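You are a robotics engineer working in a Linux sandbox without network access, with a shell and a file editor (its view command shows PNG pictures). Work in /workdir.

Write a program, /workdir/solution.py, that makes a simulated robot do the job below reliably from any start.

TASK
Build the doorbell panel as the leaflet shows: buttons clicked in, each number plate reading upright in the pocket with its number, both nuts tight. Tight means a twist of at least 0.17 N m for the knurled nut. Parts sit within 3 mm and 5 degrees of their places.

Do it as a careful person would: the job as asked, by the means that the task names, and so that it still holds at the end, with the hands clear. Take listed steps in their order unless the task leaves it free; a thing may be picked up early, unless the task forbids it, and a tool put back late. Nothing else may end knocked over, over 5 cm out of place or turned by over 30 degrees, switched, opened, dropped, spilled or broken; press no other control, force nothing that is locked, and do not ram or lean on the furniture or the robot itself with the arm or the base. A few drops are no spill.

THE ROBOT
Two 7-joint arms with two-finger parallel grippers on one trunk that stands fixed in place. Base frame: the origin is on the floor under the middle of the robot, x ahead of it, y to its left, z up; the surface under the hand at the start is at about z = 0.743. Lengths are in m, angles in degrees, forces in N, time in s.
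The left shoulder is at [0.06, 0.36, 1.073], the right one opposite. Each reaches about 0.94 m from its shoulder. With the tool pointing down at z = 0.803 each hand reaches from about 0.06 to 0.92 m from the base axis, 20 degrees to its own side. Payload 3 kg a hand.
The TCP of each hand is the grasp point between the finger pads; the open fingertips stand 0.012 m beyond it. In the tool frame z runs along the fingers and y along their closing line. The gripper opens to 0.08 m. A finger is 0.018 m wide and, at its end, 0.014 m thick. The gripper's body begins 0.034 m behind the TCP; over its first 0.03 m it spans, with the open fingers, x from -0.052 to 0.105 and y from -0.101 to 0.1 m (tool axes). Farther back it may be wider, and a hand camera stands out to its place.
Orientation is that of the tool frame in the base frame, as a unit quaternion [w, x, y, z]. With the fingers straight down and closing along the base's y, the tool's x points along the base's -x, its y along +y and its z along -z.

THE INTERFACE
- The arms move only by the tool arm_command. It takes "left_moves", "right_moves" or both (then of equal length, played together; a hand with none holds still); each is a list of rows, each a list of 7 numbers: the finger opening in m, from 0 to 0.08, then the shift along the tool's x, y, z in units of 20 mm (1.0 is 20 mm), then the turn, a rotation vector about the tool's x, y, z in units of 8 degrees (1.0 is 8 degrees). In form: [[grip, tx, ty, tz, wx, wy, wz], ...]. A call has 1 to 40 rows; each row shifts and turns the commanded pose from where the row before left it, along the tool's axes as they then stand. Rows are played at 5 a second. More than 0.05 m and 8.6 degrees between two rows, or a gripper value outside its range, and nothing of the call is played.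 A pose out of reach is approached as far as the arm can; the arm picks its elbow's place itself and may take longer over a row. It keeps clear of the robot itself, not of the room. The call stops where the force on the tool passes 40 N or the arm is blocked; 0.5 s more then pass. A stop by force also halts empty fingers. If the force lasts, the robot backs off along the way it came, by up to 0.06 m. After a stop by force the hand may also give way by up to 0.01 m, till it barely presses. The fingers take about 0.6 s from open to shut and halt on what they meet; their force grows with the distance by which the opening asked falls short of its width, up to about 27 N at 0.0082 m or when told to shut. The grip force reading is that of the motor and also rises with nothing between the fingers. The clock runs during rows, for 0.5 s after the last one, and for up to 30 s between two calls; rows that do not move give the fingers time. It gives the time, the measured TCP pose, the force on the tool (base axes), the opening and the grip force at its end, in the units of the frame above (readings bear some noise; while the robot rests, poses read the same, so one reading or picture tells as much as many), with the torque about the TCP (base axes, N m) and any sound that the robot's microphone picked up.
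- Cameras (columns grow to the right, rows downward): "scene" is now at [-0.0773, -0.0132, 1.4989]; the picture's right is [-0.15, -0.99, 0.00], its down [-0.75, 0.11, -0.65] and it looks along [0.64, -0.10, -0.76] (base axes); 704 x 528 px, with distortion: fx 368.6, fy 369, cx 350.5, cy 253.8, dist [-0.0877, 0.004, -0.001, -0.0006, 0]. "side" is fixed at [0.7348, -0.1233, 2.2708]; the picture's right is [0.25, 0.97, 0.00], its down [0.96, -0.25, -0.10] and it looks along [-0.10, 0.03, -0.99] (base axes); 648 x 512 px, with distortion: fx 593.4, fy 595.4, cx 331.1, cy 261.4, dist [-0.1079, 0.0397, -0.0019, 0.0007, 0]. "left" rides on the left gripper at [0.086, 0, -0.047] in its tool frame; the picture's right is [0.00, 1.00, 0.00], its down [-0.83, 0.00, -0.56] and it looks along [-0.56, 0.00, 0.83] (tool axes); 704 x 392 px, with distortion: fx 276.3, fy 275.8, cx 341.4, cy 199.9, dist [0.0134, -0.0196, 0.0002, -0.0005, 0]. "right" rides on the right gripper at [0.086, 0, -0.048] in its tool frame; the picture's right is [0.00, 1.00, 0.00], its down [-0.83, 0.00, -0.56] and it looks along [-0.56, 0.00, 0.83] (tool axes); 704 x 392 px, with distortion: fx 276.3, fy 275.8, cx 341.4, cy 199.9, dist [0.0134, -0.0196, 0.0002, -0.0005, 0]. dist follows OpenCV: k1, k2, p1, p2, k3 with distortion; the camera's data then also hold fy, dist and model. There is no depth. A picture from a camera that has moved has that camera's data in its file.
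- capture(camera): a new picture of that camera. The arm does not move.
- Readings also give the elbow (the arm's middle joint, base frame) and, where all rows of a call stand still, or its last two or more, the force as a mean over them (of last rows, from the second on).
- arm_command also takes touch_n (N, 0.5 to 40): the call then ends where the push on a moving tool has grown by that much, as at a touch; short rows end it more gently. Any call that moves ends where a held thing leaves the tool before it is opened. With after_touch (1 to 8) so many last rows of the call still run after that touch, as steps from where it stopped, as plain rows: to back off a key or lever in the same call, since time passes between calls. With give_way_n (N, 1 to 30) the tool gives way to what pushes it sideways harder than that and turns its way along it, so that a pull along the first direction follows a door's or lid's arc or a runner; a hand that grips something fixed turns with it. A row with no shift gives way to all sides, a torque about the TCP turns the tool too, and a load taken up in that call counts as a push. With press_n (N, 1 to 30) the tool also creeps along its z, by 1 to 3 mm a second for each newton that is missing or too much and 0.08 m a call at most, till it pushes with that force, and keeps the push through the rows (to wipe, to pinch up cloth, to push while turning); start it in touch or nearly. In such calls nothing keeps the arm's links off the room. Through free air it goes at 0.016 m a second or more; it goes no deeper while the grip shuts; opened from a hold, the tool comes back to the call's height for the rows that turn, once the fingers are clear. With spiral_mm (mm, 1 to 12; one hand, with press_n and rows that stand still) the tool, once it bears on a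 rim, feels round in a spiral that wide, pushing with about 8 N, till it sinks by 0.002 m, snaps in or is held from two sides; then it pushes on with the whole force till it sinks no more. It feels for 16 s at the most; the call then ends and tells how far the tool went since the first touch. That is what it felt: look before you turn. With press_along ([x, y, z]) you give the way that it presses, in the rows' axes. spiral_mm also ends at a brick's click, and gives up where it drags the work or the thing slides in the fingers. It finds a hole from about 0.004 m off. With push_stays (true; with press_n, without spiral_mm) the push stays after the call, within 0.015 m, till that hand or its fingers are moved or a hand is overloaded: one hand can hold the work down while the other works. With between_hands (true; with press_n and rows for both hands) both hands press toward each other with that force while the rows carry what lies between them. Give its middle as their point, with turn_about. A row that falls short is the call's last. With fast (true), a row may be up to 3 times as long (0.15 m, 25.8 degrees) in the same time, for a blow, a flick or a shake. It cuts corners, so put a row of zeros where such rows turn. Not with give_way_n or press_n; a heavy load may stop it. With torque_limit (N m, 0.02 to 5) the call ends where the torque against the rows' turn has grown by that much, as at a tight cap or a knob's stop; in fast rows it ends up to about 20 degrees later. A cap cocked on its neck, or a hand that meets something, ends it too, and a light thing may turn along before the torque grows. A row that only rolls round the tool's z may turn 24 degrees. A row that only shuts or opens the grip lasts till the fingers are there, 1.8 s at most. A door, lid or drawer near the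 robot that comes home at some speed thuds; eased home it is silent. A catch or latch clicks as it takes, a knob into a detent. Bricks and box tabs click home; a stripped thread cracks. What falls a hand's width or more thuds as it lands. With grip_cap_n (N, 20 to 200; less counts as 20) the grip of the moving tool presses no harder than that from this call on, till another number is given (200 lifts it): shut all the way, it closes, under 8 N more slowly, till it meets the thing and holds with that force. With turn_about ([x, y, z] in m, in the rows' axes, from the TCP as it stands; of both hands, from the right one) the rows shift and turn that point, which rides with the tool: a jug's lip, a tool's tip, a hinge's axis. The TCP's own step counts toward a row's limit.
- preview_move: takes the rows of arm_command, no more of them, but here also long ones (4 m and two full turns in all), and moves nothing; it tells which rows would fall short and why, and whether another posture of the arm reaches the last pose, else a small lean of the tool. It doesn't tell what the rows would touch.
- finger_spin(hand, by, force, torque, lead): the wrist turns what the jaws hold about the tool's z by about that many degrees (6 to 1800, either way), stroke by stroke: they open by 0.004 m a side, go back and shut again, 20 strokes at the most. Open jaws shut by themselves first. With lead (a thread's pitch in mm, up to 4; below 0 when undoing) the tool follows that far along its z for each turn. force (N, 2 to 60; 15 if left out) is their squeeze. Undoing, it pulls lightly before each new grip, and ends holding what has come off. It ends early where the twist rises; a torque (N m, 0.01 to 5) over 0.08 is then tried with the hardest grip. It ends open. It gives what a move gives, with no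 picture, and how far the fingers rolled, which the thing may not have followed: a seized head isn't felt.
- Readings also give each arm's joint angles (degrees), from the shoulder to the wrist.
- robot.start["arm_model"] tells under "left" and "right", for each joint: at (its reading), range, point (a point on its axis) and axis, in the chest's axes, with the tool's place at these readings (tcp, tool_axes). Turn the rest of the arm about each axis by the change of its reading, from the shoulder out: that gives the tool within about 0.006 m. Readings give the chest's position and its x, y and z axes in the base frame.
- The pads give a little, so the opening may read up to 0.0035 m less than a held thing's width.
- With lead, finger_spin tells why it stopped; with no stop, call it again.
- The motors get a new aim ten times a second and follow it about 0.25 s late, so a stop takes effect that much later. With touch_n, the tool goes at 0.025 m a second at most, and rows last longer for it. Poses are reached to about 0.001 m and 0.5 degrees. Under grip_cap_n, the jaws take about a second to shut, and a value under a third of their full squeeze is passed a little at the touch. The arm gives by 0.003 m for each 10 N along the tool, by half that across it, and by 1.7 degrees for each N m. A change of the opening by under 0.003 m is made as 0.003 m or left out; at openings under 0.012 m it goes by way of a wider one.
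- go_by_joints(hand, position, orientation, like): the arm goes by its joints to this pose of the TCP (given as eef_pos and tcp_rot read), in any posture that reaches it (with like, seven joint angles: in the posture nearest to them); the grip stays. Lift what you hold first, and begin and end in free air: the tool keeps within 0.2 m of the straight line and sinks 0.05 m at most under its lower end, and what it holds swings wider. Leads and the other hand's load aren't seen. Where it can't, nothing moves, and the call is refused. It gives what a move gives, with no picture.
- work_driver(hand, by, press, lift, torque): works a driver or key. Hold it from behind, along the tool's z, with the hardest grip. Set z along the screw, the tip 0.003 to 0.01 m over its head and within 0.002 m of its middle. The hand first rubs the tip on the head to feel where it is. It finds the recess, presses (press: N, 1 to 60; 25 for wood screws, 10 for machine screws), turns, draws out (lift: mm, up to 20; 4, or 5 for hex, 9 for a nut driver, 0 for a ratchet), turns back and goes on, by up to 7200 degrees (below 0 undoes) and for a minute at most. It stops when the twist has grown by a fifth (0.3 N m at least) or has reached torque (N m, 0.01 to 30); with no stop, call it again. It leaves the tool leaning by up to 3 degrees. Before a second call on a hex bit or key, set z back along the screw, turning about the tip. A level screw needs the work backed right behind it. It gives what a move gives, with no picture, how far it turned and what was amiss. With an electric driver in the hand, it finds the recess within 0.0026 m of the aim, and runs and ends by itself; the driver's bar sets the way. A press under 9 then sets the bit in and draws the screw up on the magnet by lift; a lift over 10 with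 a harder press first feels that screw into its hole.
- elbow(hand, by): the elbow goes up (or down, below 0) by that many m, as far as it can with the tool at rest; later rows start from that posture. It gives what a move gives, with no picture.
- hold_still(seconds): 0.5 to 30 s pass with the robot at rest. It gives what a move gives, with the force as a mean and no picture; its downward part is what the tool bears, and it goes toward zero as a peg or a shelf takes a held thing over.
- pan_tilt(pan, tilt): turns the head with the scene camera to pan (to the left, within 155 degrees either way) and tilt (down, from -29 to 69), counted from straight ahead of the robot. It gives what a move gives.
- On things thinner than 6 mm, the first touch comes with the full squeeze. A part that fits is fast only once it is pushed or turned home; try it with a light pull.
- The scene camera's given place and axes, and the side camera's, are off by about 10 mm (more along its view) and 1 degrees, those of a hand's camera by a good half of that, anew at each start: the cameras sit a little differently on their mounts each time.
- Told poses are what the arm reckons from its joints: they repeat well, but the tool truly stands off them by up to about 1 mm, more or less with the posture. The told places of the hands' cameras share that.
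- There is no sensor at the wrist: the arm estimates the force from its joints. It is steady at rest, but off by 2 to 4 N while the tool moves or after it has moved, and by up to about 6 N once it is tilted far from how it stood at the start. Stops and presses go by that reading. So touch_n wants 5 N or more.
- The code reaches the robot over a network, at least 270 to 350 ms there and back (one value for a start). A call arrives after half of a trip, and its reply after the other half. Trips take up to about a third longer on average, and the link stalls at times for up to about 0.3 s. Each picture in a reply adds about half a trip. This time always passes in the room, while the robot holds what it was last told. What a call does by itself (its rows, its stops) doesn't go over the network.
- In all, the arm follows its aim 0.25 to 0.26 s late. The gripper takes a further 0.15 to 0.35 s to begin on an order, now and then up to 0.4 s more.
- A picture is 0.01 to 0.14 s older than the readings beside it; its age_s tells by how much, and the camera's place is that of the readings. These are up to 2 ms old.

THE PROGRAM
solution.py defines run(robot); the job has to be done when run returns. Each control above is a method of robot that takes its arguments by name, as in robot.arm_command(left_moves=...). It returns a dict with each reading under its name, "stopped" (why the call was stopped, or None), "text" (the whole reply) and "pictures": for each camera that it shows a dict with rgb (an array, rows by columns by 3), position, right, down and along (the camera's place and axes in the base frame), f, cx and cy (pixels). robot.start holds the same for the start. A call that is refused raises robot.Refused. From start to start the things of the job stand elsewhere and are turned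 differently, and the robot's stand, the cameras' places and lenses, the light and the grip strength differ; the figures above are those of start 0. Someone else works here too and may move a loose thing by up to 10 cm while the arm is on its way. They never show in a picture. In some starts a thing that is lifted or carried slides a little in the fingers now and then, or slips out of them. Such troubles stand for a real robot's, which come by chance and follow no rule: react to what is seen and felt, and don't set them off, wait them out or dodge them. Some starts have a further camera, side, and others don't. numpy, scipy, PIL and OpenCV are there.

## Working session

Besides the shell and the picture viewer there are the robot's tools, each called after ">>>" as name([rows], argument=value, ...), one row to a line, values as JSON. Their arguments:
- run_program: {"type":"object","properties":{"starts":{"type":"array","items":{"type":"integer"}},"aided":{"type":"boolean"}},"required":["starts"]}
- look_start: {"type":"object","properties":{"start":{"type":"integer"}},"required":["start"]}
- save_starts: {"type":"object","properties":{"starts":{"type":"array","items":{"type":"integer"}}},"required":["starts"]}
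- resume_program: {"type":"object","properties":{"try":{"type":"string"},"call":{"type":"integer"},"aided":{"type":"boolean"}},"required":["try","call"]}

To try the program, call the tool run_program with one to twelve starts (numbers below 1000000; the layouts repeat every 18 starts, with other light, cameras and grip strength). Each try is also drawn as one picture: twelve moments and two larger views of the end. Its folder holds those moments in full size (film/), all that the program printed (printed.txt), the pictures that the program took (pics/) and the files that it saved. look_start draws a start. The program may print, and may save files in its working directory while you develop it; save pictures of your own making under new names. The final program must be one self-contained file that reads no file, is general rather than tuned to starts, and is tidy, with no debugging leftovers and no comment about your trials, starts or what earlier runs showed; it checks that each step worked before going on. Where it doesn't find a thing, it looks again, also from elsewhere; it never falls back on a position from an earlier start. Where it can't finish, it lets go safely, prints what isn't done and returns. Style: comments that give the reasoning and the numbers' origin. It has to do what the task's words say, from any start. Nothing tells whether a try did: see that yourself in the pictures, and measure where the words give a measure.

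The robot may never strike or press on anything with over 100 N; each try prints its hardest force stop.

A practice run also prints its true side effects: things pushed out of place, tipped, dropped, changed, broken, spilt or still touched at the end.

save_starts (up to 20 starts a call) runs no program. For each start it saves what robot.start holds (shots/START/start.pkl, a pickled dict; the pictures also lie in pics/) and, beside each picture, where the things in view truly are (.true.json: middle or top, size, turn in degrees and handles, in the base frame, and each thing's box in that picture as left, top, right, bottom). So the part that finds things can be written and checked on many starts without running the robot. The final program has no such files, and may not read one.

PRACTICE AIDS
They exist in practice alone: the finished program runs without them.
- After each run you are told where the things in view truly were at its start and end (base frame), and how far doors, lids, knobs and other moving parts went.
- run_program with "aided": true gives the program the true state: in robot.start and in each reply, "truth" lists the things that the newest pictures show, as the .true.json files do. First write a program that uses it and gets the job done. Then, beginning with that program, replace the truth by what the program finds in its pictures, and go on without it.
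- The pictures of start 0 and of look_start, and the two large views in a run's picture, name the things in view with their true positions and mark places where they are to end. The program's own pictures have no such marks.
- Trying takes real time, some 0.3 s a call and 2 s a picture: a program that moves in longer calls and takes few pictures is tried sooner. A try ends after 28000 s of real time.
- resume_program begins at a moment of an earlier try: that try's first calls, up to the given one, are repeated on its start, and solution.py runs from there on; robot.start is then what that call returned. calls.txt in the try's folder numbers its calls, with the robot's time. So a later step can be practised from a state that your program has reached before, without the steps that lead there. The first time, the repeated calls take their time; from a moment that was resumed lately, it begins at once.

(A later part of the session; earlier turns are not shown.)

```bash
cd /workdir && cat src/60_job.py
```

```text
# ======================================================================================
# The job
# ======================================================================================

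def seat_at(shape, place, floor=FLOOR):
    return pose([*place, floor + shape.height / 2])


FACE_TOP = 2.5 * MM
# In the leaflet's order: the kind of part, and its pose once it is fitted.
STEPS = ([(SPEAKER, seat_at(SPEAKER, SPEAKER_WELL))]
         + [(BUTTON, seat_at(BUTTON, socket)) for socket in SOCKETS]
         + [(plate, seat_at(plate, pocket)) for plate, pocket in zip(PLATES, POCKETS)]
         + [(FACE_PLATE, seat_at(FACE_PLATE, (0, 0), 0))]
         + [(NUT, seat_at(NUT, stud, FACE_TOP)) for stud in STUDS])

# The looks at the panel: target, distance, yaw, pitch, roll. All five vary, so that an error
# in the camera's mount can't pass for one in the panel's place.
AMID_DIGITS = 25 * MM * X
PANEL_LOOKS = [(AMID_DIGITS, 0.24, 0, 20, 0), (AMID_DIGITS, 0.17, 0, 15, 0)]
CALIBRATION_LOOKS = PANEL_LOOKS + [
    (AMID_DIGITS, 0.17, -45, 5, 20), (AMID_DIGITS, 0.14, -90, 10, 0), (AMID_DIGITS, 0.20, -90, 35, 0),
    (AMID_DIGITS, 0.17, 0, 40, -20), (AMID_DIGITS, 0.17, 45, 5, -20), (AMID_DIGITS, 0.14, 90, 10, 0),
    (AMID_DIGITS, 0.20, 90, 35, 0), (-0.16 * X, 0.20, 0, 15, 0), (AMID_DIGITS, 0.13, 0, 10, 0),
    (0.20 * X, 0.20, 0, 15, 0)]
# For an arm that stands far off: with the camera on the hand's far side, it still looks down.
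FAR_LOOKS = [(AMID_DIGITS, distance, side * yaw, pitch, 0) for side in (1, -1)
             for distance, yaw, pitch in ((0.15, 120, 20), (0.2, 140, 30), (0.17, 170, 40))]
SURVEY = np.array([(side * x, way * y + 0.02, MAT_Z) for side in (1, -1)
                   for x, way in ((0.25, 1), (0.45, -1)) for y in (-0.15, 0, 0.15)])
FEEL_SPEED = 0.012  # m/s: the arm stops 0.25 s late, which then adds under 10 N
TOUCH, FIRM_TOUCH = 6, 10  # above the 2 to 4 N by which the force reading is off
CLICK_FORCES = 15, 24, 32  # push fits take 5 to about 25 N
CLICK_TRAVEL = 1.7 * MM  # a button rests this far from its seat till it clicks
THREAD_START = 7 * MM  # a nut slides down its stud till it is this far from its seat
TIGHT = 0.17 + 0.10  # N m: what is asked, and what the torque reading is off by
CLOCKWISE = [0, 0, 0, 0, 0, 0.5]  # a row of 4 degrees


def jiggle():
    """Rows that go twice round the 1.2 mm of play on the studs, with some yaw, and end where they began."""
    phase = np.linspace(0, 4 * np.pi, 17)
    way = np.c_[np.cos(phase), np.sin(phase), np.zeros((17, 3)), np.sin(1.5 * phase)] * np.sin(phase / 4)[:, None]
    return np.diff(way * np.repeat([2.2 / 20, 0.7 / 8], 3), axis=0)


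class Job:
    def __init__(self, robot):
        self.robot, self.room = robot, Room()
        self.inventory = Inventory(self.room)
        self.arms = []  # those that are calibrated
        self.troubles = 0  # in the present step
        self.pusher = None  # the arm that may have shifted the panel since it was last measured

    # ---- Getting to know the bench ----

    def find_panel(self):
        """The panel's rough pose in the base frame."""
        ahead = shift(0.45, 0, PANEL_HEIGHT_GUESS) @ turn(Z, -90)
        pictures = self.robot.start["pictures"]
        for pan in (0, 35, -35, None):
            score, panel = max((match_panel(View(picture), ahead, 0.95, np.arange(-90, 91, 6), 5 * MM)
                                for picture in pictures.values()), key=lambda match: match[0])
            log('panel', score) #dev
            if score > 0.47:
                return panel
            if pan is not None:
                self.robot.pan_tilt(pan=pan, tilt=50)
                pictures = self.robot.capture(camera="scene")["pictures"]
        raise Trouble("the back panel is nowhere to be seen")

    def calibrate(self, arm):
        """Tells whether the arm got enough looks at the panel to work with."""
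        if any(arm.viewpoint(*look) is None for look in PANEL_LOOKS):
            return False
        for number, look in enumerate(CALIBRATION_LOOKS + FAR_LOOKS):
            if number >= len(CALIBRATION_LOOKS) and len(arm.calibration.sightings) >= 8:
                break
            view = self.look_at(arm, *look)
            if view and arm.calibration.add(view):
                self.room.margin = 15 * MM
        log('calibrated', arm.side, len(arm.calibration.sightings), arm.calibration.values * 1000) #dev
        return len(arm.calibration.sightings) >= 5

    def set_up(self):
        panel = self.find_panel()
        arms = sorted((Arm(self.robot, side, self.room, panel) for side in ("left", "right")),
                      key=lambda arm: length(arm.shoulder))
        arms[0].other, arms[1].other = arms[1], arms[0]
        for arm in arms:
            arm.calibration = Calibration(arms[0].panel)
            for each in arms:
                each.choose_rest()
            arm.ready = self.calibrate(arm)
            if arm.ready:
                self.arms.append(arm)
                if self.room.leaflet is None:
                    views = [self.look_at(arm, (x, 0.17, 0), 0.3, 0, -10) for x in (-0.08, 0.08)]
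                    self.room.leaflet = find_leaflet(views) if all(views) else None
                    log('leaflet', self.room.leaflet is not None and self.room.leaflet[:2, [3, 0]].T.ravel()) #dev
            arm.calibration.sightings = []
        if not self.arms:
            raise Trouble("neither arm gets a good look at the panel")
        self.inventory.search(self.survey(SURVEY if self.arms[-1].side == "right" else np.roll(SURVEY, 6, 0)), BENCH)

    @staticmethod
    def look_at(arm, target, *how):
        """A picture of the target, or None if the arm can't get a view of it."""
        goal = arm.viewpoint(target, *how)
        if goal is None:
            return None
        arm.grip = OPEN
        try:
            arm.travel(goal)
        except Trouble as trouble:
            log('look_at', trouble) #dev
            return None
        return arm.look()

    def nearest_first(self, place):
        return sorted(self.arms, key=lambda arm: length(arm.shoulder - place))

    def survey(self, targets, yaw=0):
        views = []
        for target in targets:
            arm = self.nearest_first(target)[0]
            views.append(self.look_at(arm, target, 0.25, yaw, 20))
        return list(filter(None, views))

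    def hunt(self, shape, near, rounds):
        """Looks for lost parts: around a place first, then everywhere, then from other sides."""
        x, y = grid(np.arange(-0.45, 0.46, 0.18), [-0.14, 0.01, 0.16])
        targets = np.c_[x, y, 0 * x + MAT_Z]
        groups = np.split(targets[np.argsort(length(targets - near))], 6)
        lost = Part(shape, np.eye(4))
        for yaw, group in itertools.islice(itertools.product((0, 50, -50), groups), rounds):
            if self.inventory.missing(shape):
                views = self.survey(group, yaw)
                keep('hunt', Part(shape, pose(near)), views) #dev
                self.inventory.search(views, [group.min(0)[:2] - 0.15, group.max(0)[:2] + 0.15])
            if (self.inventory.missing(shape) and shape in BLEND_IN and group is groups[1]
                    and lost not in self.inventory.loose and self.spot_on_panel(self.arms[0], lost)):
                self.inventory.loose.append(lost)

    def spot_on_panel(self, arm, part):
        """Looks at the panel from all round for a part that blends in there. Tells whether it was found."""
        views = list(filter(None, [self.look_at(arm, *look) for look in CALIBRATION_LOOKS[:10]]))
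        surface = functools.partial(self.inventory.surface, skip=part)
        frame = locate_on_panel(part.shape, views, surface) if views else None
        if frame is not None:
            part.frame = frame
        keep('ring', part, views) #dev
        return frame is not None

    def track_panel(self, arm):
        """Measures the panel anew by its outline, or by that of the face plate on it."""
        views = list(filter(None, [self.look_at(arm, *look) for look in PANEL_LOOKS]))
        cover = shift(z=FACE_TOP * any(part.shape is FACE_PLATE for part in self.inventory.fitted))
        if views:
            frame = refine(BACK_PANEL, cover @ self.inventory.panel, views, LEVEL, (8, 4, 2.5, 1.5))
            self.inventory.move_panel(shift(z=-frame[2, 3]) @ frame)
            log('PANEL', difference(np.eye(4), frame) * [1000, 1000, 1000, 57, 57, 57]); keep('panel', Part(FACE_PLATE, frame), views) #dev
        self.pusher = None

    # ---- Taking a part ----

    def inspect(self, arm, part):
        """Measures the part and its neighbours from close by; after a trouble, from another side."""
        if part.camouflaged and self.spot_on_panel(arm, part):
            return
        shape, views, surface = part.shape, [], functools.partial(self.inventory.surface, skip=part)
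        distance = 0.22 if shape is FACE_PLATE else 0.15
        yaw = arm.easy_heading(part.place) + (0, 25, -25)[self.troubles % 3]
        for turned, pitch, roll in ((0, 15, -20), (0, 15, 20), (-70, -5, 0), (70, -5, 0)):
            views += filter(None, [self.look_at(arm, part.place, distance, yaw + turned, pitch, roll)])
            for view, other in itertools.product(views[-1:], self.inventory.fitted):
                view.blank(other)
            if len(views) > 1:
                part.frame = locate(shape, part.place, views, surface, 2 if len(views) < 3 else 4)
                goodness = quality(shape, part.frame, views)
                log('inspect', shape.name, len(views), (part.place * 1000).round(1), 'tilt %.0f q %.2f' % (part.tilt, goodness), locate.fits) #dev
                if goodness < POSSIBLE_FIT / 2 or (goodness > SURE_FIT and part.tilt < 1):
                    break
        keep('inspect', part, views) #dev
        if len(views) < 2:
            raise Trouble(f"the {arm.side} arm gets no look at the {shape.name}")
        if min(quality(shape, part.frame, each) for each in (views, views[-2:])) < GOOD_FIT:
            self.inventory.loose.remove(part)
            self.inventory.refuted.append(part)
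            raise Trouble(f"the {shape.name} isn't where it was")
        if shape in PLATES:
            reading = legibility(part.frame, views)
            log('legibility', reading) #dev
            part.frame = part.frame @ turn(Z, 180 * (reading < 0))
            if part.tilt < 3 and abs(reading) < 0.25 - 0.1 * self.troubles:
                raise Trouble(f"the label of {shape.name} can't be read")
        self.inventory.update_around(part, views)

    def choose_move(self, arms, part, seat):
        """The move that brings the part on, or None. Without a seat it goes to a free place."""
        # The hand leans at the seat only where setting the part down for another grasp hasn't helped.
        all_leans = [[0], [-12, 12], [-22, 22]] if part.carries else [[0]]
        for leans, arm in itertools.product(all_leans, arms if seat is not None else []):
            # With the elbow nearly straight, a spinning hand wanders off the nut.
            if part.shape is not NUT or arm.strain(seat[:3, 3]) < 0.055 or arm is self.nearest_first(seat[:3, 3])[0]:
                move = direct_move(arm, self.inventory, part, seat, leans)
                if move:
                    return move
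        return min(filter(None, (staging_move(arm, self.inventory, part) for arm in arms)),
                   key=lambda move: move.cost, default=None)

    def pick(self, part, move):
        arm, shape = move.arm, part.shape
        arm.grip = move.opening
        part.failed_grasps.append(move.grasp)  # unless the arm gets there
        arm.travel(move.grasp @ shift(z=-APPROACH), move.grasp)
        part.failed_grasps.pop()
        # Someone may have moved it meanwhile. Poor light mustn't stop the job, so the test eases.
        last, easing = [arm.look()], 0.15 * part.troubles
        edges, colours = edge_match(shape, part.frame[None], last)[0], colour_match(shape, part.frame[None], last)[0][0]
        log('last look edge %.2f colour %.2f' % (edges, colours)); keep('last', part, last) #dev
        if edges < (0.25 if shape is FACE_PLATE else 0.4) - easing or (colours < -easing and not part.camouflaged):
            raise Trouble(f"the {shape.name} has been moved")
        for force in (TOUCH + 2, FIRM_TOUCH):
            if not arm.glide(move.grasp, touch_n=force):
                break
        log('at grasp', difference(move.grasp, arm.tool)[:3] * 1000, force) #dev
        if apart(arm.tool, move.grasp)[0] > 2.5 * MM:
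            raise Trouble(f"the fingers met something on their way to the {shape.name}")
        part.held = squared(shape, inverse(arm.tool) @ part.frame)
        arm.set_grip(0)
        # The pads give by up to 3.5 mm. For a move across the mat, any hold on the part will do.
        gap, width = arm.read("finger_gap"), shape.sides[0][1] * MM
        if gap < EMPTY_GAP or ((move.direct or part.camouflaged) and not -6 * MM < gap - width < 4 * MM):
            arm.set_grip(move.opening)
            raise Trouble(f"the fingers didn't close on the {shape.name}")
        self.inventory.loose.remove(part)
        arm.part = part
        arm.rise(0.02)
        chaos(self, arm, move) #dev

    # ---- Letting go of it ----

    @staticmethod
    def release(arm, spare):
        arm.part = None
        arm.set_grip(arm.read("finger_gap") + spare)

    def set_down(self, arm):
        part = arm.part
        goal = set_down_pose(arm, self.inventory, part, part.held)[0]
        if goal is None:
            raise Trouble(f"there is no place to set the {part.shape.name} down")
        log('set down', goal[:3, 3], 'heading %.0f tilt %.0f' % (heading(goal), angle_between((goal @ part.held)[:3, 2], Z))) #dev
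        arm.travel(shift(z=0.015) @ goal, goal)
        arm.glide(goal, touch_n=TOUCH + 2)
        keep('down', part, [arm.look()], part.held) #dev
        self.release(arm, 14 * MM)
        self.inventory.loose.append(part)
        part.carries, part.failed_grasps = part.carries + 1, []
        arm.rise(0.03)

    @staticmethod
    def measure_slip(arm):
        """Finds by a picture how far the held part has slid down or tilted in the fingers."""
        part, slips, views = arm.part, np.arange(-4, 10.1, 0.5) * MM, [arm.look()]
        slip = slips[np.argmax(likeness(part.shape, shift(z=-slips) @ part.frame, views))]
        frame = shift(z=-slip) @ part.frame
        if part.shape is FACE_PLATE:
            frame = refine(FACE_PLATE, frame, views, ANY_WAY, (8, 6, 4, 2.5, 1.5))
        log('SLIP', slip * 1000, difference(part.frame, frame) * [1000, 1000, 1000, 57, 57, 57]); keep('hover', part, views, part.held) #dev
        distance, angle = apart(part.frame, frame)
        if distance > 1.6 * MM or angle > 0.5:
            part.held = inverse(arm.tool) @ frame

    def insert(self, arm, seat):
        """Lowers the held part into its seat, feeling for the opening if it meets the rim."""
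        part, shape = arm.part, arm.part.shape
        goal = seat_pose(arm, self.inventory, part, part.held, seat)
        if goal is None:
            raise Trouble(f"the seat of the {shape.name} is out of reach")
        seat = goal @ part.held
        # Heights over the seat: of the first contact, and of where its own weight takes the part.
        entry = {FACE_PLATE: STUD_TOP, NUT: STUD_TOP - FACE_TOP}.get(shape, -FLOOR)
        stop = {BUTTON: CLICK_TRAVEL, NUT: THREAD_START}.get(shape, 0)

        def tool_at(height):
            return shift(z=height) @ seat @ inverse(part.held)

        def above(height):
            return part.place[2] - seat[2, 3] > height

        def lower(force):
            arm.glide(tool_at(entry + 0.01))
            arm.glide(tool_at(stop - 3 * MM), FEEL_SPEED, touch_n=force)
            log('inserted', shape.name, 'short %.1f' % ((part.place[2] - seat[2, 3] - stop) * 1000), difference(goal, arm.tool)[:2] * 1000) #dev

        arm.travel(tool_at(entry + 0.025), goal)
        if shape is FACE_PLATE:
            self.measure_slip(arm)
        lower(FIRM_TOUCH if shape is FACE_PLATE else TOUCH)
        if above(stop + 2.5 * MM):
            arm.glide(tool_at(entry + 0.012))
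            self.measure_slip(arm)
            lower(FIRM_TOUCH)
        for width in (1.5, 3.5, 1.5, 3.5):
            if above(stop + 2.5 * MM):
                self.pusher, down = arm, (-arm.tool[2, :3]).tolist()
                if above(entry - 4 * MM):
                    arm.send(np.zeros((3, 6)), press_n=FIRM_TOUCH, press_along=down, spiral_mm=width)
                else:  # on the studs, but caught on a number plate that sits to one side of its pocket
                    arm.send(jiggle(), press_n=TOUCH + 2, press_along=down)
                    width = 0 #dev
                log('spiral', width, 'short %.1f' % ((part.place[2] - seat[2, 3] - stop) * 1000), difference(goal, arm.tool)[:2] * 1000) #dev
        if above(stop + 2.5 * MM):
            keep('stuck', part, [arm.look()], part.held) #dev
            raise Trouble(f"the {shape.name} doesn't go into its place")

    # ---- Making sure that it sits ----

    @staticmethod
    def feel_top(arm, top, force, opening=0.0):
        """Pushes on a top with the fingertips. Returns how much higher than expected it is."""
        goal = pose(top, arm.aimed[:3, :3]) @ shift(z=-TIP)
        goal = shift(z=FINGER_HALF_WIDTH * abs(goal[2, 0])) @ goal  # leaning fingers touch with an edge
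        if arm.grip != opening:
            arm.rise(goal[2, 3] + 0.01 - arm.aimed[2, 3])
            arm.set_grip(opening)
            arm.glide(shift(z=9 * MM) @ goal)
        # The arm gives by 0.3 mm for each newton.
        arm.glide(shift(z=-3 * MM - 0.35 * MM * force) @ goal, FEEL_SPEED, touch_n=force)
        log('top', force, difference(goal, arm.tool)[:3] * 1000, arm.reading.get("heard")) #dev
        return arm.tool[2, 3] - goal[2, 3]

    def press_home(self, arm, part, seat):
        """Tells whether the part's top ends at the right height."""
        shape = part.shape
        top = placed(seat, [[*shape.handle[:2], shape.height / 2]])[0]
        proud = self.feel_top(arm, top, TOUCH)
        if proud > 2 * MM:
            proud = self.feel_top(arm, top, FIRM_TOUCH)
        for force in CLICK_FORCES:
            if shape is BUTTON and -2.5 * MM < proud < 4 * MM and arm.sounds[-1:] != ["snap"]:
                proud = self.feel_top(arm, top, force)
        if shape is BUTTON:
            return arm.sounds[-1:] == ["snap"] or -2.5 * MM < proud < MM
        return -2.5 * MM < proud < 2 * MM

    def press_buttons_again(self):
        """A pop tells that a button has been pulled out of its click, but not which one."""
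        for part in self.inventory.fitted:
            arm = self.nearest_first(part.place)[0]
            poke = inverse(aim((TIP + BUTTON.height / 2) * Z))
            goal = seat_pose(arm, self.inventory, part, poke, part.frame, True) if part.shape is BUTTON else None
            if goal is not None:
                arm.grip, arm.sounds = 0.0, []
                arm.travel(shift(z=0.015) @ goal, goal)
                if not self.press_home(arm, part, part.frame):
                    print("Not done: a button may have come loose again.")
                arm.rise(0.02)

    @staticmethod
    def twist_fast(arm):
        """Turns the squeezed nut on in short steps. Tells whether it stands while the pads slip."""
        # They then ride up on its ribs, which parts the jaws by 0.8 mm. The turn has to end there:
        # on their way down the ribs' far side they would urge the nut back.
        gaps = [arm.read("finger_gap")]
        for _ in range(8):
            arm.send([CLOCKWISE] * 2)
            gaps.append(arm.read("finger_gap"))
            if gaps[-1] - min(gaps) > 0.35 * MM:
                return True
        return False

    def tighten(self, arm, part, seat):
        """Spins the nut down its stud. Tells whether it ends on the face plate."""
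        # It went on where the stud truly is, give or take the play of its hole.
        aside = (part.place - seat[:3, 3]) * [1, 1, 0]
        middle = seat[:3, 3] + aside - unit(aside) * min(length(aside) / 2, 0.5 * MM)
        stud = inverse(self.inventory.panel) @ seat
        facing = arm.easy_heading(middle) + 45  # which leaves the wrist room to turn clockwise
        proud, idle = THREAD_START, 0

        def straddle():
            arm.go(aim(middle + (TIP + 0.023) * Z, facing), aim(middle + TIP * Z, facing))
            arm.set_grip(34 * MM)
            # The fingertips have to pass over the number plates.
            arm.glide(aim(middle + (TIP + max(proud, 1.5 * MM)) * Z, facing), touch_n=FIRM_TOUCH)

        while idle < 3:
            straddle()
            stops = [arm.call("finger_spin", hand=arm.side, by=1800, lead=1.0, torque=TIGHT)]
            arm.grip = float(arm.read("finger_gap"))
            log('spun', (arm.tool[:3, 3] - seat[:3, 3]) * 1000) #dev
            if length(arm.tool[:2, 3] - middle[:2]) > 2.5 * MM:  # it may have dragged the panel along
                self.track_panel(arm)
                middle = (self.inventory.panel @ stud)[:3, 3]
            arm.go(aim(middle + (TIP + 0.023) * Z, facing), aim(middle + TIP * Z, facing))
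            # The fingers stay apart for the stud's end.
            before, proud = proud, self.feel_top(arm, middle + NUT.height / 2 * Z, TOUCH + 2, 13 * MM)
            idle += proud > before - MM
            if abs(proud) < 2 * MM:
                straddle()
                arm.set_grip(0)
                stops.append(arm.send([CLOCKWISE] * 20, torque_limit=TIGHT))
                log('TWIST', stops[-1], heading(arm.tool) - facing) #dev
                stands = self.twist_fast(arm)
                log('STANDS', stands, heading(arm.tool) - facing) #dev
                arm.set_grip(34 * MM)
                if stands and "torque" in str(stops):
                    return True
        if abs(proud) < 2 * MM:
            print("A nut is as tight as the fingers get it; the wrist didn't confirm the torque.")
        return abs(proud) < 2 * MM

    def secure(self, arm, seat):
        """Lets go of the inserted part and brings it home. If that fails, it is taken out again."""
        part, grasp, on_panel = arm.part, arm.aimed, inverse(self.inventory.panel) @ seat
        for _ in range(3):
            self.release(arm, RELEASE)
            opening = arm.grip
            home = (self.tighten if part.shape is NUT else self.press_home)(arm, part, seat)
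            arm.rise(0.02)
            if home:
                break
            self.pusher, arm.grip = arm, opening
            arm.go(shift(z=0.025) @ grasp, grasp)
            arm.glide(grasp, touch_n=FIRM_TOUCH)
            arm.set_grip(0)
            arm.part = part
            if not arm.rise(0.015, touch_n=TOUCH):  # if it is fast already, it takes 11 N to lift the panel with it
                raise Trouble(f"the {part.shape.name} doesn't sit in its place")
            arm.glide(grasp, touch_n=2 * FIRM_TOUCH)
        else:
            print(f"Not done: the {part.shape.name} is fast, but short of its seat.")
            self.release(arm, RELEASE)
            arm.rise(0.03)
        self.inventory.fitted.append(Part(part.shape, self.inventory.panel @ on_panel))

    # ---- One step of the leaflet ----

    def bring(self, part, seat):
        """Carries the part once. Tells whether it is fitted now."""
        arms = self.nearest_first(part.place)
        if part.camouflaged:  # it is measured better on the mat
            seat = None
        planned = self.choose_move(arms, part, seat)
        arm = planned.arm if planned else arms[0]
        self.inspect(arm, part)
        move = self.choose_move([arm], part, seat)
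        log('PLAN', part.shape.name, arm.side, move and ('direct' if move.direct else 'stage', round(heading(move.grasp)), round(angle_between(move.grasp[:3, 2], -Z)), round(move.opening, 4))) #dev
        if not move:
            gaps = {other: other.distance(placed(part.frame, part.shape.hull)).min()
                    for other in self.inventory.loose if other is not part}
            if seat is not None and not planned and min(gaps.values(), default=1) < 0.04:
                self.bring(min(gaps, key=lambda other: gaps[other] + 0.01 * RANDOM.random()), None)
            raise Trouble(f"there is no way to grasp the {part.shape.name}")
        self.pick(part, move)
        if move.direct:
            self.insert(arm, seat)
            self.secure(arm, seat)
        else:
            self.set_down(arm)
        return move.direct

    def fit(self, shape, seat):
        def at_hand():
            return [part for part in self.inventory.loose if part.shape is shape]

        part, self.troubles = Part(shape, np.eye(4)), 0
        if shape in (PLATES[0], FACE_PLATE):  # eight parts pressed home make the panel creep by up to 1 mm
            self.pusher = self.pusher or self.arms[0]
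        for _ in range(18):
            try:
                for arm in self.arms:
                    if arm.part:
                        self.set_down(arm)
                if self.pusher:
                    self.track_panel(self.pusher)
                if any("pop" in arm.sounds for arm in self.arms):
                    self.press_buttons_again()
                for arm in self.arms:
                    arm.sounds = []
                self.hunt(shape, part.place, 18 if not at_hand() else 2 if self.troubles else 0)
                if not at_hand():
                    break
                part = min(at_hand(), key=lambda part: part.troubles // 2 + length(part.place[:2] - STAGE))
                if self.bring(part, self.inventory.panel @ seat):
                    return
            except Trouble as trouble:
                log('TROUBLE', trouble) #dev
                part.troubles, self.troubles = part.troubles + 1, self.troubles + 1
                if self.troubles > 8:
                    raise
                for arm in self.arms:
                    if not arm.part and arm.lowest(arm.tool) < CRUISE - 0.02:
                        arm.rise(0.03)
        raise Trouble(f"the {shape.name} " + ("can't be brought to its place" if at_hand() else "is nowhere to be seen"))

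    def finish(self):
        """Puts down what a hand still holds, and draws both hands back."""
        for arm in self.arms:
            try:
                if arm.part:
                    arm.glide(lowered(arm.part.shape, arm.part.frame) @ inverse(arm.part.held), touch_n=FIRM_TOUCH)
                    self.release(arm, RELEASE)
                arm.park()
            except Trouble as trouble:
                print(f"The {arm.side} hand stays over the bench: {trouble}.")
                arm.rise(max(0.0, CRUISE - arm.lowest(arm.tool)), touch_n=FIRM_TOUCH)


def run(robot):
    job, done = Job(robot), 0
    try:
        resumed = resume(job) #dev
        if resumed is not None: done, job.set_up = resumed, lambda: None #dev
        job.set_up()
        for shape, seat in STEPS[done:]:
            checkpoint(job, done) #dev
            job.fit(shape, seat)
            done += 1
    except (Trouble, robot.Refused) as trouble:
        print(f"Stopped: {trouble}. Not fitted: {', '.join(shape.name for shape, _ in STEPS[done:])}.")
    final_look(job) #dev
    job.finish()
```

```bash
cd /workdir && ls runs | tail -25; cat dev/seg.sh; Q=1 bash dev/seg.sh 033_start220 596 616 420
```

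```text
030_start205
030_start208
031_start202
031_start203
031_start205
031_start208
031_start210
032_start200
032_start203
032_start208
032_start209
032_start212
032_start213
032_start214
032_start215
032_start216
032_start217
033_start218
033_start219
033_start220
033_start221
033_start222
033_start223
033_start224
033_start225
#!/bin/bash
# seg.sh run from to [width]: a stretch of a trace, shortened
awk -v a=$2 -v b=$3 '/^\[/{n=substr($1,2)+0} n>=a && n<=b' /workdir/runs/$1/trace.txt | sed -E "s/arm_command//; s/'[a-z]*_moves': //; s/ +/ /g; s/; the commanded pose (is now the measured one|now lies.*got)//; s/the force on the tool changed by as much as was asked/touch/; s/ \((left|right) hand\)//; s/'hand': //" | ( [ -z "$Q" ] && sed -E "s/q \[[^]]*\]//" || cat ) | cut -c1-${4:-200}
[596 1236s] inspect nut 3 [ 127.1 -191.7 -22.1] tilt 180 q 0.78 [(1.03, 0), (0.9, 43), (1.25, 180), (0.84, 43), (0.8, 43), (1.18, 180)]
[597 1242s] {19} [0.4167, -0.0243, 0.8404] F [0.5, 0.4, -0.1] gap 0.0799 0.1 q [79, 21, -29, 135, 16, 24, 35] | 
[598 1242s] inspect nut 4 [ 127.1 -191.7 -22. ] tilt 180 q 0.77 [(1.23, 180), (1.06, 0), (0.86, 43), (0.9, 43), (0.88, 43), (1.17, 180)]
[598 1242s] PLAN nut left ('stage', -90, 43, np.float64(0.0386))
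[599 1249s] {24} [0.4037, -0.0444, 0.7806] F [-0.2, 1.1, 2.0] gap 0.0389 0.0 q [70, 46, -15, 98, -10, 76, -25] | 
[600 1249s] last look edge 0.81 colour 0.85
[601 1252s] {5, 'touch_n': 8} [0.4019, -0.0258, 0.7603] F [0.6, 0.8, 0.0] gap 0.0389 0.1 q [69, 46, -15, 101, -11, 72, -25] | 
[601 1252s] at grasp [-0.0511 -0.4617 0.5839] 8
[602 1253s] {1} [0.4019, -0.0258, 0.7603] F [0.8, 0.6, 0.0] gap 0.0241 31.8 q [69, 46, -15, 101, -11, 72, -25] | 
[603 1255s] {4} [0.4025, -0.025, 0.7792] F [0.3, 0.8, 1.1] gap 0.0 25.0 q [70, 43, -16, 103, -11, 73, -25] | {'stopped in row 4': 'the held thing left the tool'}
[603 1255s] TROUBLE the nut slipped out of the fingers
[604 1257s] {5} [0.4023, -0.0247, 0.809] F [-0.1, 0.7, 1.2] gap 0.0 25.3 q [70, 40, -16, 104, -12, 75, -25] | 
[605 1259s] {17} [0.4023, -0.025, 0.8236] F [-0.4, 2.0, -1.1] gap 0.0799 0.0 q [70, 38, -16, 104, -12, 76, -26] | {'left hand out of reach, approached as far as the arm can': 'row 2 (row 2: the arm would meet the other arm; short by 0.009 m and 0.0 degrees)'}
[606 1260s] {17} [0.4024, -0.0251, 0.8235] F [-0.3, 1.9, -1.1] gap 0.0799 0.0 q [70, 38, -16, 104, -12, 76, -26] | {'left hand out of reach, approached as far as the arm can': 'row 2 (row 2: the arm would meet the other arm; short by 0.009 m and 0.0 degrees)'}
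[607 1261s] {17} [0.4024, -0.0251, 0.8235] F [-0.4, 2.0, -1.1] gap 0.0799 0.0 q [70, 38, -16, 104, -12, 76, -26] | {'left hand out of reach, approached as far as the arm can': 'row 2 (row 2: the arm would meet the other arm; short by 0.009 m and 0.0 degrees)'}
[607 1261s] look_at the left arm didn't get there: it fell short
[608 1263s] {22} [0.4024, -0.0251, 0.8235] F [-0.4, 2.1, -1.0] gap 0.0799 0.0 q [70, 38, -16, 104, -12, 76, -26] | {'left hand out of reach, approached as far as the arm can': 'row 2 (row 2: the arm would meet the other arm; short by 0.009 m and 0.0 degrees)'}
[609 1264s] {22} [0.4024, -0.0251, 0.8235] F [-0.5, 2.0, -1.0] gap 0.0799 0.1 q [70, 38, -16, 104, -12, 76, -26] | {'left hand out of reach, approached as far as the arm can': 'row 2 (row 2: the arm would meet the other arm; short by 0.009 m and 0.0 degrees)'}
[610 1265s] {22} [0.4024, -0.0251, 0.8235] F [-0.5, 2.0, -1.0] gap 0.0799 0.1 q [70, 38, -16, 104, -12, 76, -26] | {'left hand out of reach, approached as far as the arm can': 'row 2 (row 2: the arm would meet the other arm; short by 0.009 m and 0.0 degrees)'}
[610 1265s] look_at the left arm didn't get there: it fell short
[611 1266s] {17} [0.4024, -0.0251, 0.8235] F [-0.5, 2.1, -0.9] gap 0.0799 0.1 q [70, 38, -16, 104, -12, 76, -26] | {'left hand out of reach, approached as far as the arm can': 'row 2 (row 2: the arm would meet the other arm; short by 0.009 m and 0.0 degrees)'}
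[612 1268s] {17} [0.4024, -0.0251, 0.8235] F [-0.5, 2.0, -1.1] gap 0.0799 0.1 q [70, 38, -16, 104, -12, 76, -26] | {'left hand out of reach, approached as far as the arm can': 'row 2 (row 2: the arm would meet the other arm; short by 0.009 m and 0.0 degrees)'}
[613 1269s] {17} [0.4024, -0.0251, 0.8235] F [-0.5, 2.1, -0.9] gap 0.0799 0.0 q [70, 38, -16, 104, -12, 76, -26] | {'left hand out of reach, approached as far as the arm can': 'row 2 (row 2: the arm would meet the other arm; short by 0.009 m and 0.0 degrees)'}
[613 1269s] look_at the left arm didn't get there: it fell short
[614 1270s] {17} [0.4024, -0.0251, 0.8235] F [-0.4, 2.0, -0.9] gap 0.0799 0.0 q [70, 38, -16, 104, -12, 76, -26] | {'left hand out of reach, approached as far as the arm can': 'row 2 (row 2: the arm would meet the other arm; short by 0.009 m and 0.0 degrees)'}
[615 1272s] {17} [0.4024, -0.0251, 0.8235] F [-0.5, 2.0, -1.1] gap 0.0799 0.1 q [70, 38, -16, 104, -12, 76, -26] | {'left hand out of reach, approached as far as the arm can': 'row 2 (row 2: the arm would meet the other arm; short by 0.009 m and 0.0 degrees)'}
[616 1273s] {17} [0.4024, -0.0251, 0.8235] F [-0.4, 2.1, -1.0] gap 0.0799 0.0 q [70, 38, -16, 104, -12, 76, -26] | {'left hand out of reach, approached as far as the arm can': 'row 2 (row 2: the arm would meet the other arm; short by 0.009 m and 0.0 degrees)'}
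[616 1273s] look_at the left arm didn't get there: it fell short
```

```bash
cd /workdir && cat dev/lib.py && cat dev/logger.py && cat dev/build.py && cat dev/ed.py; grep -l "meet the other arm" runs/*/trace.txt; grep -c "would meet" runs/*/trace.txt | grep -v ":0"
```

```text
"""Loads the sources for offline work."""
import glob, pickle, json, os, sys, time
for _f in sorted(glob.glob('/workdir/src/*.py')): exec(compile(open(_f).read(), _f, 'exec'))
np.set_printoptions(precision=3, suppress=True, linewidth=200)
VERBOSE = [False]
def log(*a):
    if VERBOSE[0]: print(*a)
def keep(*a): pass
def chaos(*a): pass
def read_log(run):
    f = open(f'/workdir/runs/{run}/log.pkl', 'rb'); out = []
    while True:
        try: out.append(pickle.load(f))
        except EOFError: return out
def decoded(o):
    if isinstance(o, dict) and o.get('pictures'):
        o = dict(o); o['pictures'] = {n: dict(p, rgb=cv2.imdecode(np.frombuffer(p['rgb'], np.uint8), 1)) if isinstance(p['rgb'], bytes) else p for n, p in o['pictures'].items()}
    return o
def save(n, im): cv2.imwrite(f'/workdir/tmp/{n}.png', np.clip(im, 0, 255).astype(np.uint8)[:, :, ::-1] if im.ndim == 3 else im)
def tile(ims, cols):
    h = max(i.shape[0] for i in ims); w = max(i.shape[1] for i in ims)
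    ims = [cv2.copyMakeBorder(np.ascontiguousarray(i), 0, h - i.shape[0], 0, w - i.shape[1], 0) for i in ims]
    while len(ims) % cols: ims.append(np.zeros_like(ims[0]))
    return np.vstack([np.hstack(ims[i:i + cols]) for i in range(0, len(ims), cols)])
def label(im, t, y=12):
    im = np.ascontiguousarray(im); cv2.putText(im, t, (3, y), 0, 0.42, (0, 0, 0), 3); cv2.putText(im, t, (3, y), 0, 0.42, (255, 255, 0), 1); return im
class Refused(Exception): pass
class DryRobot:
    """Follows rows exactly; for checking plans without the simulator."""
    Refused = Refused
    def __init__(s, start):
        s.start = pickle.load(open(f'/workdir/shots/{start}/start.pkl', 'rb')); s.state = {k: v for k, v in s.start.items() if k != 'pictures'}
        s.kin = {n: Kinematics(s.start, n) for n in ('left', 'right')}; s.t = 0
    def arm_command(s, **k):
        n = 'left' if 'left_moves' in k else 'right'; st = s.state = dict(s.state)
        T = pose(st[n + '_eef_pos'], Rotation.from_quat(np.roll(st[n + '_tcp_rot'], -1)).as_matrix())
        path = []
        for r in np.array(k[n + '_moves']):
            assert length(r[1:4]) <= 2.5 and length(r[4:]) * 8 <= 8.6, r
            T = T @ pose(r[1:4] * .02, Rotation.from_rotvec(np.radians(r[4:] * 8)).as_matrix()); s.t += .2; path.append(T)
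        s.t += .8; s.calls = getattr(s, 'calls', 0) + 1
        st[n + '_eef_pos'] = T[:3, 3]; st[n + '_tcp_rot'] = np.roll(Rotation.from_matrix(T[:3, :3]).as_quat(), 1); st[n + '_joint angles'] = s.kin[n].follow(np.array(st[n + '_joint angles']), np.array(path))[0][-1]
        return st
    def go_by_joints(s, hand, position, orientation, like):
        s.state = dict(s.state); s.state[hand + '_joint angles'] = np.array(like); s.t += 1.5; s.postures = getattr(s, 'postures', 0) + 1; return s.state
GATHER = ['010_start0'] + [f'011_start{s}' for s in (1, 2, 3, 4, 6, 7, 8, 9, 10, 11, 14, 16)] + ['009_start13']
def load_views(run, base=None):
    L = read_log(run); st = last = L[0][2]; views = []
    if base: st = pickle.load(open(f'/workdir/runs/{base}/log.pkl', 'rb'))[2]
    for i, (n, k, o) in enumerate(L):
        if n == 'capture' and k['camera'] in ('left', 'right'):
            s = k['camera']; v = View(decoded(o)['pictures'][s]); v.side = s; v.index = i
            v.joints = np.array(last[s + '_joint angles']); v.gap = last[s + '_finger_gap']
            t0 = pose(st[s + '_eef_pos'], Rotation.from_quat(np.roll(st[s + '_tcp_rot'], -1)).as_matrix())
            v.told_tool = v.told @ inverse(inverse(t0) @ View(st['pictures'][s]).told)
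            v.read_tool = pose(last[s + '_eef_pos'], Rotation.from_quat(np.roll(last[s + '_tcp_rot'], -1)).as_matrix())
            views.append(v)
        if isinstance(o, dict) and 'left_eef_pos' in o: last = o
    return st, views
def gathered(run):
    st, views = load_views(run); d = pickle.load(open(f'/workdir/runs/{run}/prep.pkl', 'rb'))
    for v, (c, t, k) in zip(views, d['cams']): v.camera, v.tool, v.calib = c, t, k
    for side in ('left', 'right'):
        vs = [v for v in views if v.side == side]
        if vs:
            c = colour_cast(vs[:10])
            for v in vs: v.cast = c
    return views, d['truth']
def later_views(run, base):
    st, views = load_views(run, base); d = pickle.load(open(f'/workdir/runs/{base}/prep.pkl', 'rb'))
    casts = {v.side: v.cast for v in gathered(base)[0]}
    for v in views:
        c = Calibration(d['cal'][v.side][0]); c.values = d['cal'][v.side][1]; c.apply(v); v.cast = casts[v.side]
    return views, d['truth']
def crop(v, p, half, size=300, draw=None):
    """A virtual camera turned toward p, showing +-half metres."""
    p = np.array(p, float); z = unit(p - v.eye); x = unit(np.cross(z, v.camera[:3, 1])); y = np.cross(z, x)
    g = np.linspace(-half, half, size); P = p + g[None, :, None] * x + g[:, None, None] * y
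    im = np.ascontiguousarray(sample(v.rgb, v.project(P), cv2.INTER_CUBIC))
    for pts, col in (draw or []):
        r = pts - v.eye; r = r * (length(p - v.eye) / (r @ z))[:, None]
        for a, b in zip((r @ x / half + 1) * (size - 1) / 2, (r @ y / half + 1) * (size - 1) / 2): cv2.circle(im, (int(a * 8), int(b * 8)), 5, col, -1, cv2.LINE_AA, 3)
    return im

PAL = np.array([(60,60,90),(110,120,110),(255,255,160),(255,255,255),(190,190,190),(0,0,0),(255,0,0),(255,140,0),(200,180,0),(0,200,0),(0,200,200),(0,0,255),(150,0,220),(255,130,200)], np.uint8)

def culprit(arm, joints, reached=None):
    if reached is not None and not reached.all(): return 'unreached at %d/%d %s' % (np.argmin(reached), len(reached), joints[np.argmin(reached)].round())
    c, r = arm.spheres(joints); o, sz = arm.other.spheres(arm.other.read('joint angles')); large = sz > .02
    opts = {'other': (length(c[:, :, None] - o[large]) - sz[large] - .06).min(2) - r, 'room': arm.room.clearance(c) - r + 1e-6}
    for i, (lo, hi) in enumerate(FURNITURE): opts['box%d' % i] = box_distance(c, lo, hi) - r
    k = min(opts, key=lambda k: opts[k].min()); i, j = np.unravel_index(np.argmin(opts[k]), opts[k].shape)
    return '%s %.3f row %d/%d sphere %d at %s' % (k, opts[k].min(), i, len(joints), j, c[i, j].round(2))

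def kept(run, tags=None):
    """The records of keep(), with their views rebuilt."""
    L = [e for e in read_log(run) if not isinstance(e[2], str)]; f = open(f'/workdir/runs/{run}/keep.pkl', 'rb'); out = []; SH = {s.name: s for s in KIT}
    P = {a['side']: a['panel'] for a in pickle.load(open(glob.glob(f'/workdir/runs/{run}/state_*.pkl')[0], 'rb'))['arms']}
    while True:
        try: r = pickle.load(f)
        except EOFError: return out
        if tags and r['tag'] not in tags: continue
        vs = []
        for d in r['views']:
            n, k, o = L[d['n']]; v = View(decoded(o)['pictures'][k['camera']]); v.side = k['camera']; v.truth = o.get('truth')
            v.camera, v.tool, v.gap, v.cast, v.n = d['camera'], d['tool'], d['gap'], d['cast'], d['n']; v.panel = P[v.side]; vs.append(v)
        out.append(dict(r, views=vs, shape=SH[r['name']], run=run))
def outline(shape, frame, v):
    return placed(frame, shape.visible_edges(placed(inverse(frame), v.eye[None])[0])[0])
def inventory_at(run, step):
    st = pickle.load(open(f'/workdir/runs/{run}/state_{step}.pkl', 'rb')); SH = {s.name: s for s in KIT}
    room = Room(); room.leaflet = st['leaflet']; inv = Inventory(room)
    inv.loose, inv.fitted = ([Part(SH[n], f) for n, f, _ in st[k]] for k in ('loose', 'fitted')); return inv
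def job_at(run, step):
    """A dry job in the state of a checkpoint."""
    S = pickle.load(open(f'/workdir/runs/{run}/state_{step}.pkl', 'rb')); r = DryRobot(0); r.start = S['start'] or pickle.load(open(f'/workdir/runs/{run}/log.pkl', 'rb'))[2]
    r.kin = {n: Kinematics(r.start, n) for n in ('left', 'right')}; job = Job(r); job.inventory = inventory_at(run, step); job.room = job.inventory.room; job.room.margin = .015
    arms = [Arm(r, a['side'], job.room, a['panel']) for a in S['arms']]; arms[0].other, arms[1].other = arms[1], arms[0]
    for arm, a in zip(arms, S['arms']): arm.rest, arm.ready, arm.reading, arm.commanded = a['rest'], a['ready'], a['reading'], a['commanded']
    job.arms = [a for a in arms if a.ready]; return job


# ---------------- development harness ----------------
import pickle as _pickle, time as _time, traceback as _tb, sys as _sys
class Logged:
    def __init__(s, robot):
        s._r = robot; s.start = robot.start; s.Refused = robot.Refused; s.n = 0; s.t = 0
        s._f = open('log.pkl', 'wb'); _pickle.dump(('start', {}, robot.start), s._f); s._f.flush()
    def __getattr__(s, name):
        def f(**k):
            try:
                o = getattr(s._r, name)(**k)
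            except s._r.Refused as e:
                _pickle.dump((name, k, 'REFUSED ' + str(e)), s._f); s._f.flush(); log('REFUSED', name, e); raise
            s.n += 1; s.t = o.get('time_s', s.t)
            c = dict(o)
            if c.get('pictures'):
                c['pictures'] = {n: dict(p, rgb=cv2.imencode('.png', np.asarray(p['rgb'], np.uint8))[1].tobytes()) for n, p in o['pictures'].items()}
            _pickle.dump((name, k, c), s._f); s._f.flush()
            if name not in ('capture', 'preview_move'):
                side = k.get('hand') or ('left' if 'left_moves' in k else 'right')
                opts = {a: (len(b) if a.endswith('moves') else b) for a, b in k.items() if a not in ('position', 'orientation', 'like')}
                if side + '_eef_pos' in o:
                    log('   ', name, opts, o[side + '_eef_pos'], 'F', o[side + '_force'], 'gap', o[side + '_finger_gap'], o[side + '_grasp_force'], 'q', np.round(o[side + '_joint angles']).astype(int).tolist(), '|', {a: str(b)[:150] for a, b in o.items() if a not in s.start and 'mean force' not in a and 'joints allow' not in a and a != 'stops so far'} or '')
            return o
        return f
_LOG = None; _ROBOT = None
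def log(*a):
    global _LOG
    if _LOG is None: _LOG = open('trace.txt', 'w')
    with np.printoptions(precision=4, suppress=True, linewidth=200):
        _LOG.write('[%d %.0fs] ' % (_ROBOT.n, _ROBOT.t) + ' '.join(map(str, a)) + '\n'); _LOG.flush()
_inner_run = run
def run(robot):
    global _ROBOT
    _ROBOT = Logged(robot); t0 = _time.time(); c0 = _time.process_time()
    try:
        _inner_run(_ROBOT)
    except Exception:
        log(_tb.format_exc()); print(_tb.format_exc()[-600:])
    print('real %.0f cpu %.0f sim %.0f calls %d' % (_time.time() - t0, _time.process_time() - c0, _ROBOT.t, _ROBOT.n))
def keep(tag, part, views, held=None):
    with open('keep.pkl', 'ab') as f:
        _pickle.dump(dict(tag=tag, n=_ROBOT.n, name=part.shape.name, frame=part.frame, held=held,
                          views=[dict(n=v.n, camera=v.camera, tool=v.tool, gap=v.gap, cast=v.cast) for v in views]), f)
_look = Arm.look
def _numbered_look(arm):
    v = _look(arm); v.n = _ROBOT.n; return v
Arm.look = _numbered_look
def checkpoint(job, done):
    parts = lambda ps: [(p.shape.name, p.frame, p.troubles) for p in ps]
    arms = [job.arms[0], job.arms[0].other]
    state = dict(done=done, n=_ROBOT.n, loose=parts(job.inventory.loose), fitted=parts(job.inventory.fitted), leaflet=job.room.leaflet, panel=job.inventory.panel, pusher=job.pusher and job.pusher.side,
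                 start=job.first_start if hasattr(job, 'first_start') else None,
                 arms=[dict(side=a.side, seed=a.calibration.seed, values=a.calibration.values, panel=a.panel, cast=a.calibration.cast, rest=a.rest, ready=a.ready, grip=a.grip, reading=a.reading, commanded=a.commanded) for a in arms])
    for a in state['arms']: a['reading'] = {k: v for k, v in a['reading'].items() if k != 'pictures'}
    _pickle.dump(state, open('state_%d.pkl' % done, 'wb')); log('=== STEP', done, STEPS[done][0].name if done < len(STEPS) else 'end')
def resume(job):
    """With /workdir/tmp/resume.txt ('run step') and a robot time above zero, restores that checkpoint."""
    if _ROBOT.start.get('time_s', 1) == 0: return None
    folder, done = open('/workdir/tmp/resume.txt').read().split()
    state = _pickle.load(open('/workdir/runs/%s/state_%s.pkl' % (folder, done), 'rb'))
    job.first_start = _ROBOT.start = state['start'] or _pickle.load(open('/workdir/runs/%s/log.pkl' % folder, 'rb'))[2]
    shapes = {s.name: s for s in KIT}; arms = []
    for a in state['arms']:
        arm = Arm(_ROBOT, a['side'], job.room, a['seed']); c = arm.calibration; c.values, c.panel, c.cast = a['values'], a['panel'], a['cast']
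        arm.rest, arm.ready, arm.grip, arm.reading, arm.commanded = a['rest'], a['ready'], a['grip'], a['reading'], a['commanded']; arms.append(arm)
    arms[0].other, arms[1].other = arms[1], arms[0]; job.arms = [a for a in arms if a.ready]
    job.room.leaflet, job.room.margin = state['leaflet'], 15 * MM
    job.inventory.loose, job.inventory.fitted = ([Part(shapes[n], f) for n, f, _ in state[k]] for k in ('loose', 'fitted'))
    job.inventory.panel = state.get('panel', np.eye(4)); job.pusher = {a.side: a for a in arms}.get(state.get('pusher', arms[0].side))
    return state['done']
import os as _os, json as _json
_CHAOS = _json.load(open('/workdir/tmp/chaos.json')) if _os.path.exists('/workdir/tmp/chaos.json') else {}
_DICE = np.random.default_rng(int(''.join(c for c in _os.getcwd() if c.isdigit()) or 0)); _TESTED = set()
def chaos(job, arm, move):
    """Practice only: lets go of a part over the panel, to test the recovery."""
    part = arm.part; kind = part.shape.name.split()[0]; step = len(job.inventory.fitted), part.shape.name
    if step in _TESTED or not move.direct: return
    _TESTED.add(step)
    if _DICE.random() >= _CHAOS.get(kind, 0): return
    spot = np.r_[_DICE.uniform(-1, 1, 2) * (0.13, 0.075), 0]
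    if kind == 'button' and arm.side == 'left' and _DICE.random() < 0.3: spot += [p for p in job.inventory.loose if p.shape is FACE_PLATE][0].place * [1, 1, 0]
    if kind == 'face': spot = part.place * [1, 1, 0] * _DICE.uniform(*_CHAOS.get('share', (0.1, 0.9)))
    goal = pose(spot - part.place * [1, 1, 0]) @ arm.aimed; goal = shift(z=CRUISE - arm.lowest(goal)) @ goal
    try: arm.travel(goal)
    except Trouble: 
        if arm.part: return
        raise
    log('CHAOS', part.shape.name, spot); arm.part = None; arm.set_grip(arm.read("finger_gap") + 8 * MM)
    raise Trouble(f"the {part.shape.name} was let go")
if _CHAOS:
    _fit = Job.fit
    def _going_on(job, shape, seat):
        try: _fit(job, shape, seat)
        except Trouble as t:
            log('CHAOS gave up', t); print('gave up', t)
            if shape is FACE_PLATE: raise
    Job.fit = _going_on
    STEPS = STEPS[:_CHAOS.get('steps', 20)]
def final_look(job):
    if job.arms and not any(a.part for a in job.arms):
        arm = job.arms[0]; views = [job.look_at(arm, (0, 0, 0), 0.2, 0, p, r) for p, r in ((15, 0), (-15, 0))]
        keep('final', Part(FACE_PLATE, np.eye(4)), list(filter(None, views)))
def culprit(arm, joints, reached=None):
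    if reached is not None and not reached.all(): return 'unreached at %d/%d %s' % (np.argmin(reached), len(reached), joints[np.argmin(reached)].round())
    c, r = arm.spheres(joints); o, sz = arm.other.spheres(arm.other.read('joint angles')); large = sz > .02
    opts = {'other': (length(c[:, :, None] - o[large]) - sz[large] - .06).min(2) - r, 'room': arm.room.clearance(c) - r + 1e-6}
    for i, (lo, hi) in enumerate(FURNITURE): opts['box%d' % i] = box_distance(c, lo, hi) - r
    k = min(opts, key=lambda k: opts[k].min()); i, j = np.unravel_index(np.argmin(opts[k]), opts[k].shape)
    return '%s %.3f row %d/%d sphere %d at %s' % (k, opts[k].min(), i, len(joints), j, c[i, j].round(2))
"""build.py [main.py] [--final]: concatenates src into solution.py. Lines ending in '#dev' are dropped from the final file."""
import sys, glob
final = '--final' in sys.argv
mains = [a for a in sys.argv[1:] if not a.startswith('--')]
text = ''.join(open(f).read().rstrip('\n') + '\n\n\n' for f in sorted(glob.glob('/workdir/src/*.py')) + mains)
if final:
    text = ''.join(l for l in text.splitlines(True) if not l.rstrip().endswith('#dev')).rstrip('\n') + '\n'
else:
    text += open('/workdir/dev/logger.py').read()
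compile(text, 'solution.py', 'exec')
open('/workdir/solution.py', 'w').write(text)
print(len(text.splitlines()), 'lines')
"""Small editing helpers: F(path) opens, rep(a,b) replaces, cut(a,b,new) replaces from a up to b."""
import atexit
_cur=[None,None]
def _flush():
    if _cur[0]: open(_cur[0],'w').write(_cur[1])
atexit.register(_flush)
def F(p):
    import glob
    _flush(); p=(glob.glob('/workdir/src/'+p+'*') or ['/workdir/'+p])[0]; _cur[:]=[p,open(p).read()]
def rep(a,b,n=1):
    assert _cur[1].count(a)==n,(a,_cur[1].count(a)); _cur[1]=_cur[1].replace(a,b)
def cut(a,b,new):
    s=_cur[1]; i=s.index(a); j=s.index(b,i) if b else len(s); _cur[1]=s[:i]+new+s[j:]
runs/023_start13/trace.txt
runs/032_start209/trace.txt
runs/033_start220/trace.txt
runs/023_start13/trace.txt:3
runs/032_start209/trace.txt:6
runs/033_start220/trace.txt:863
```

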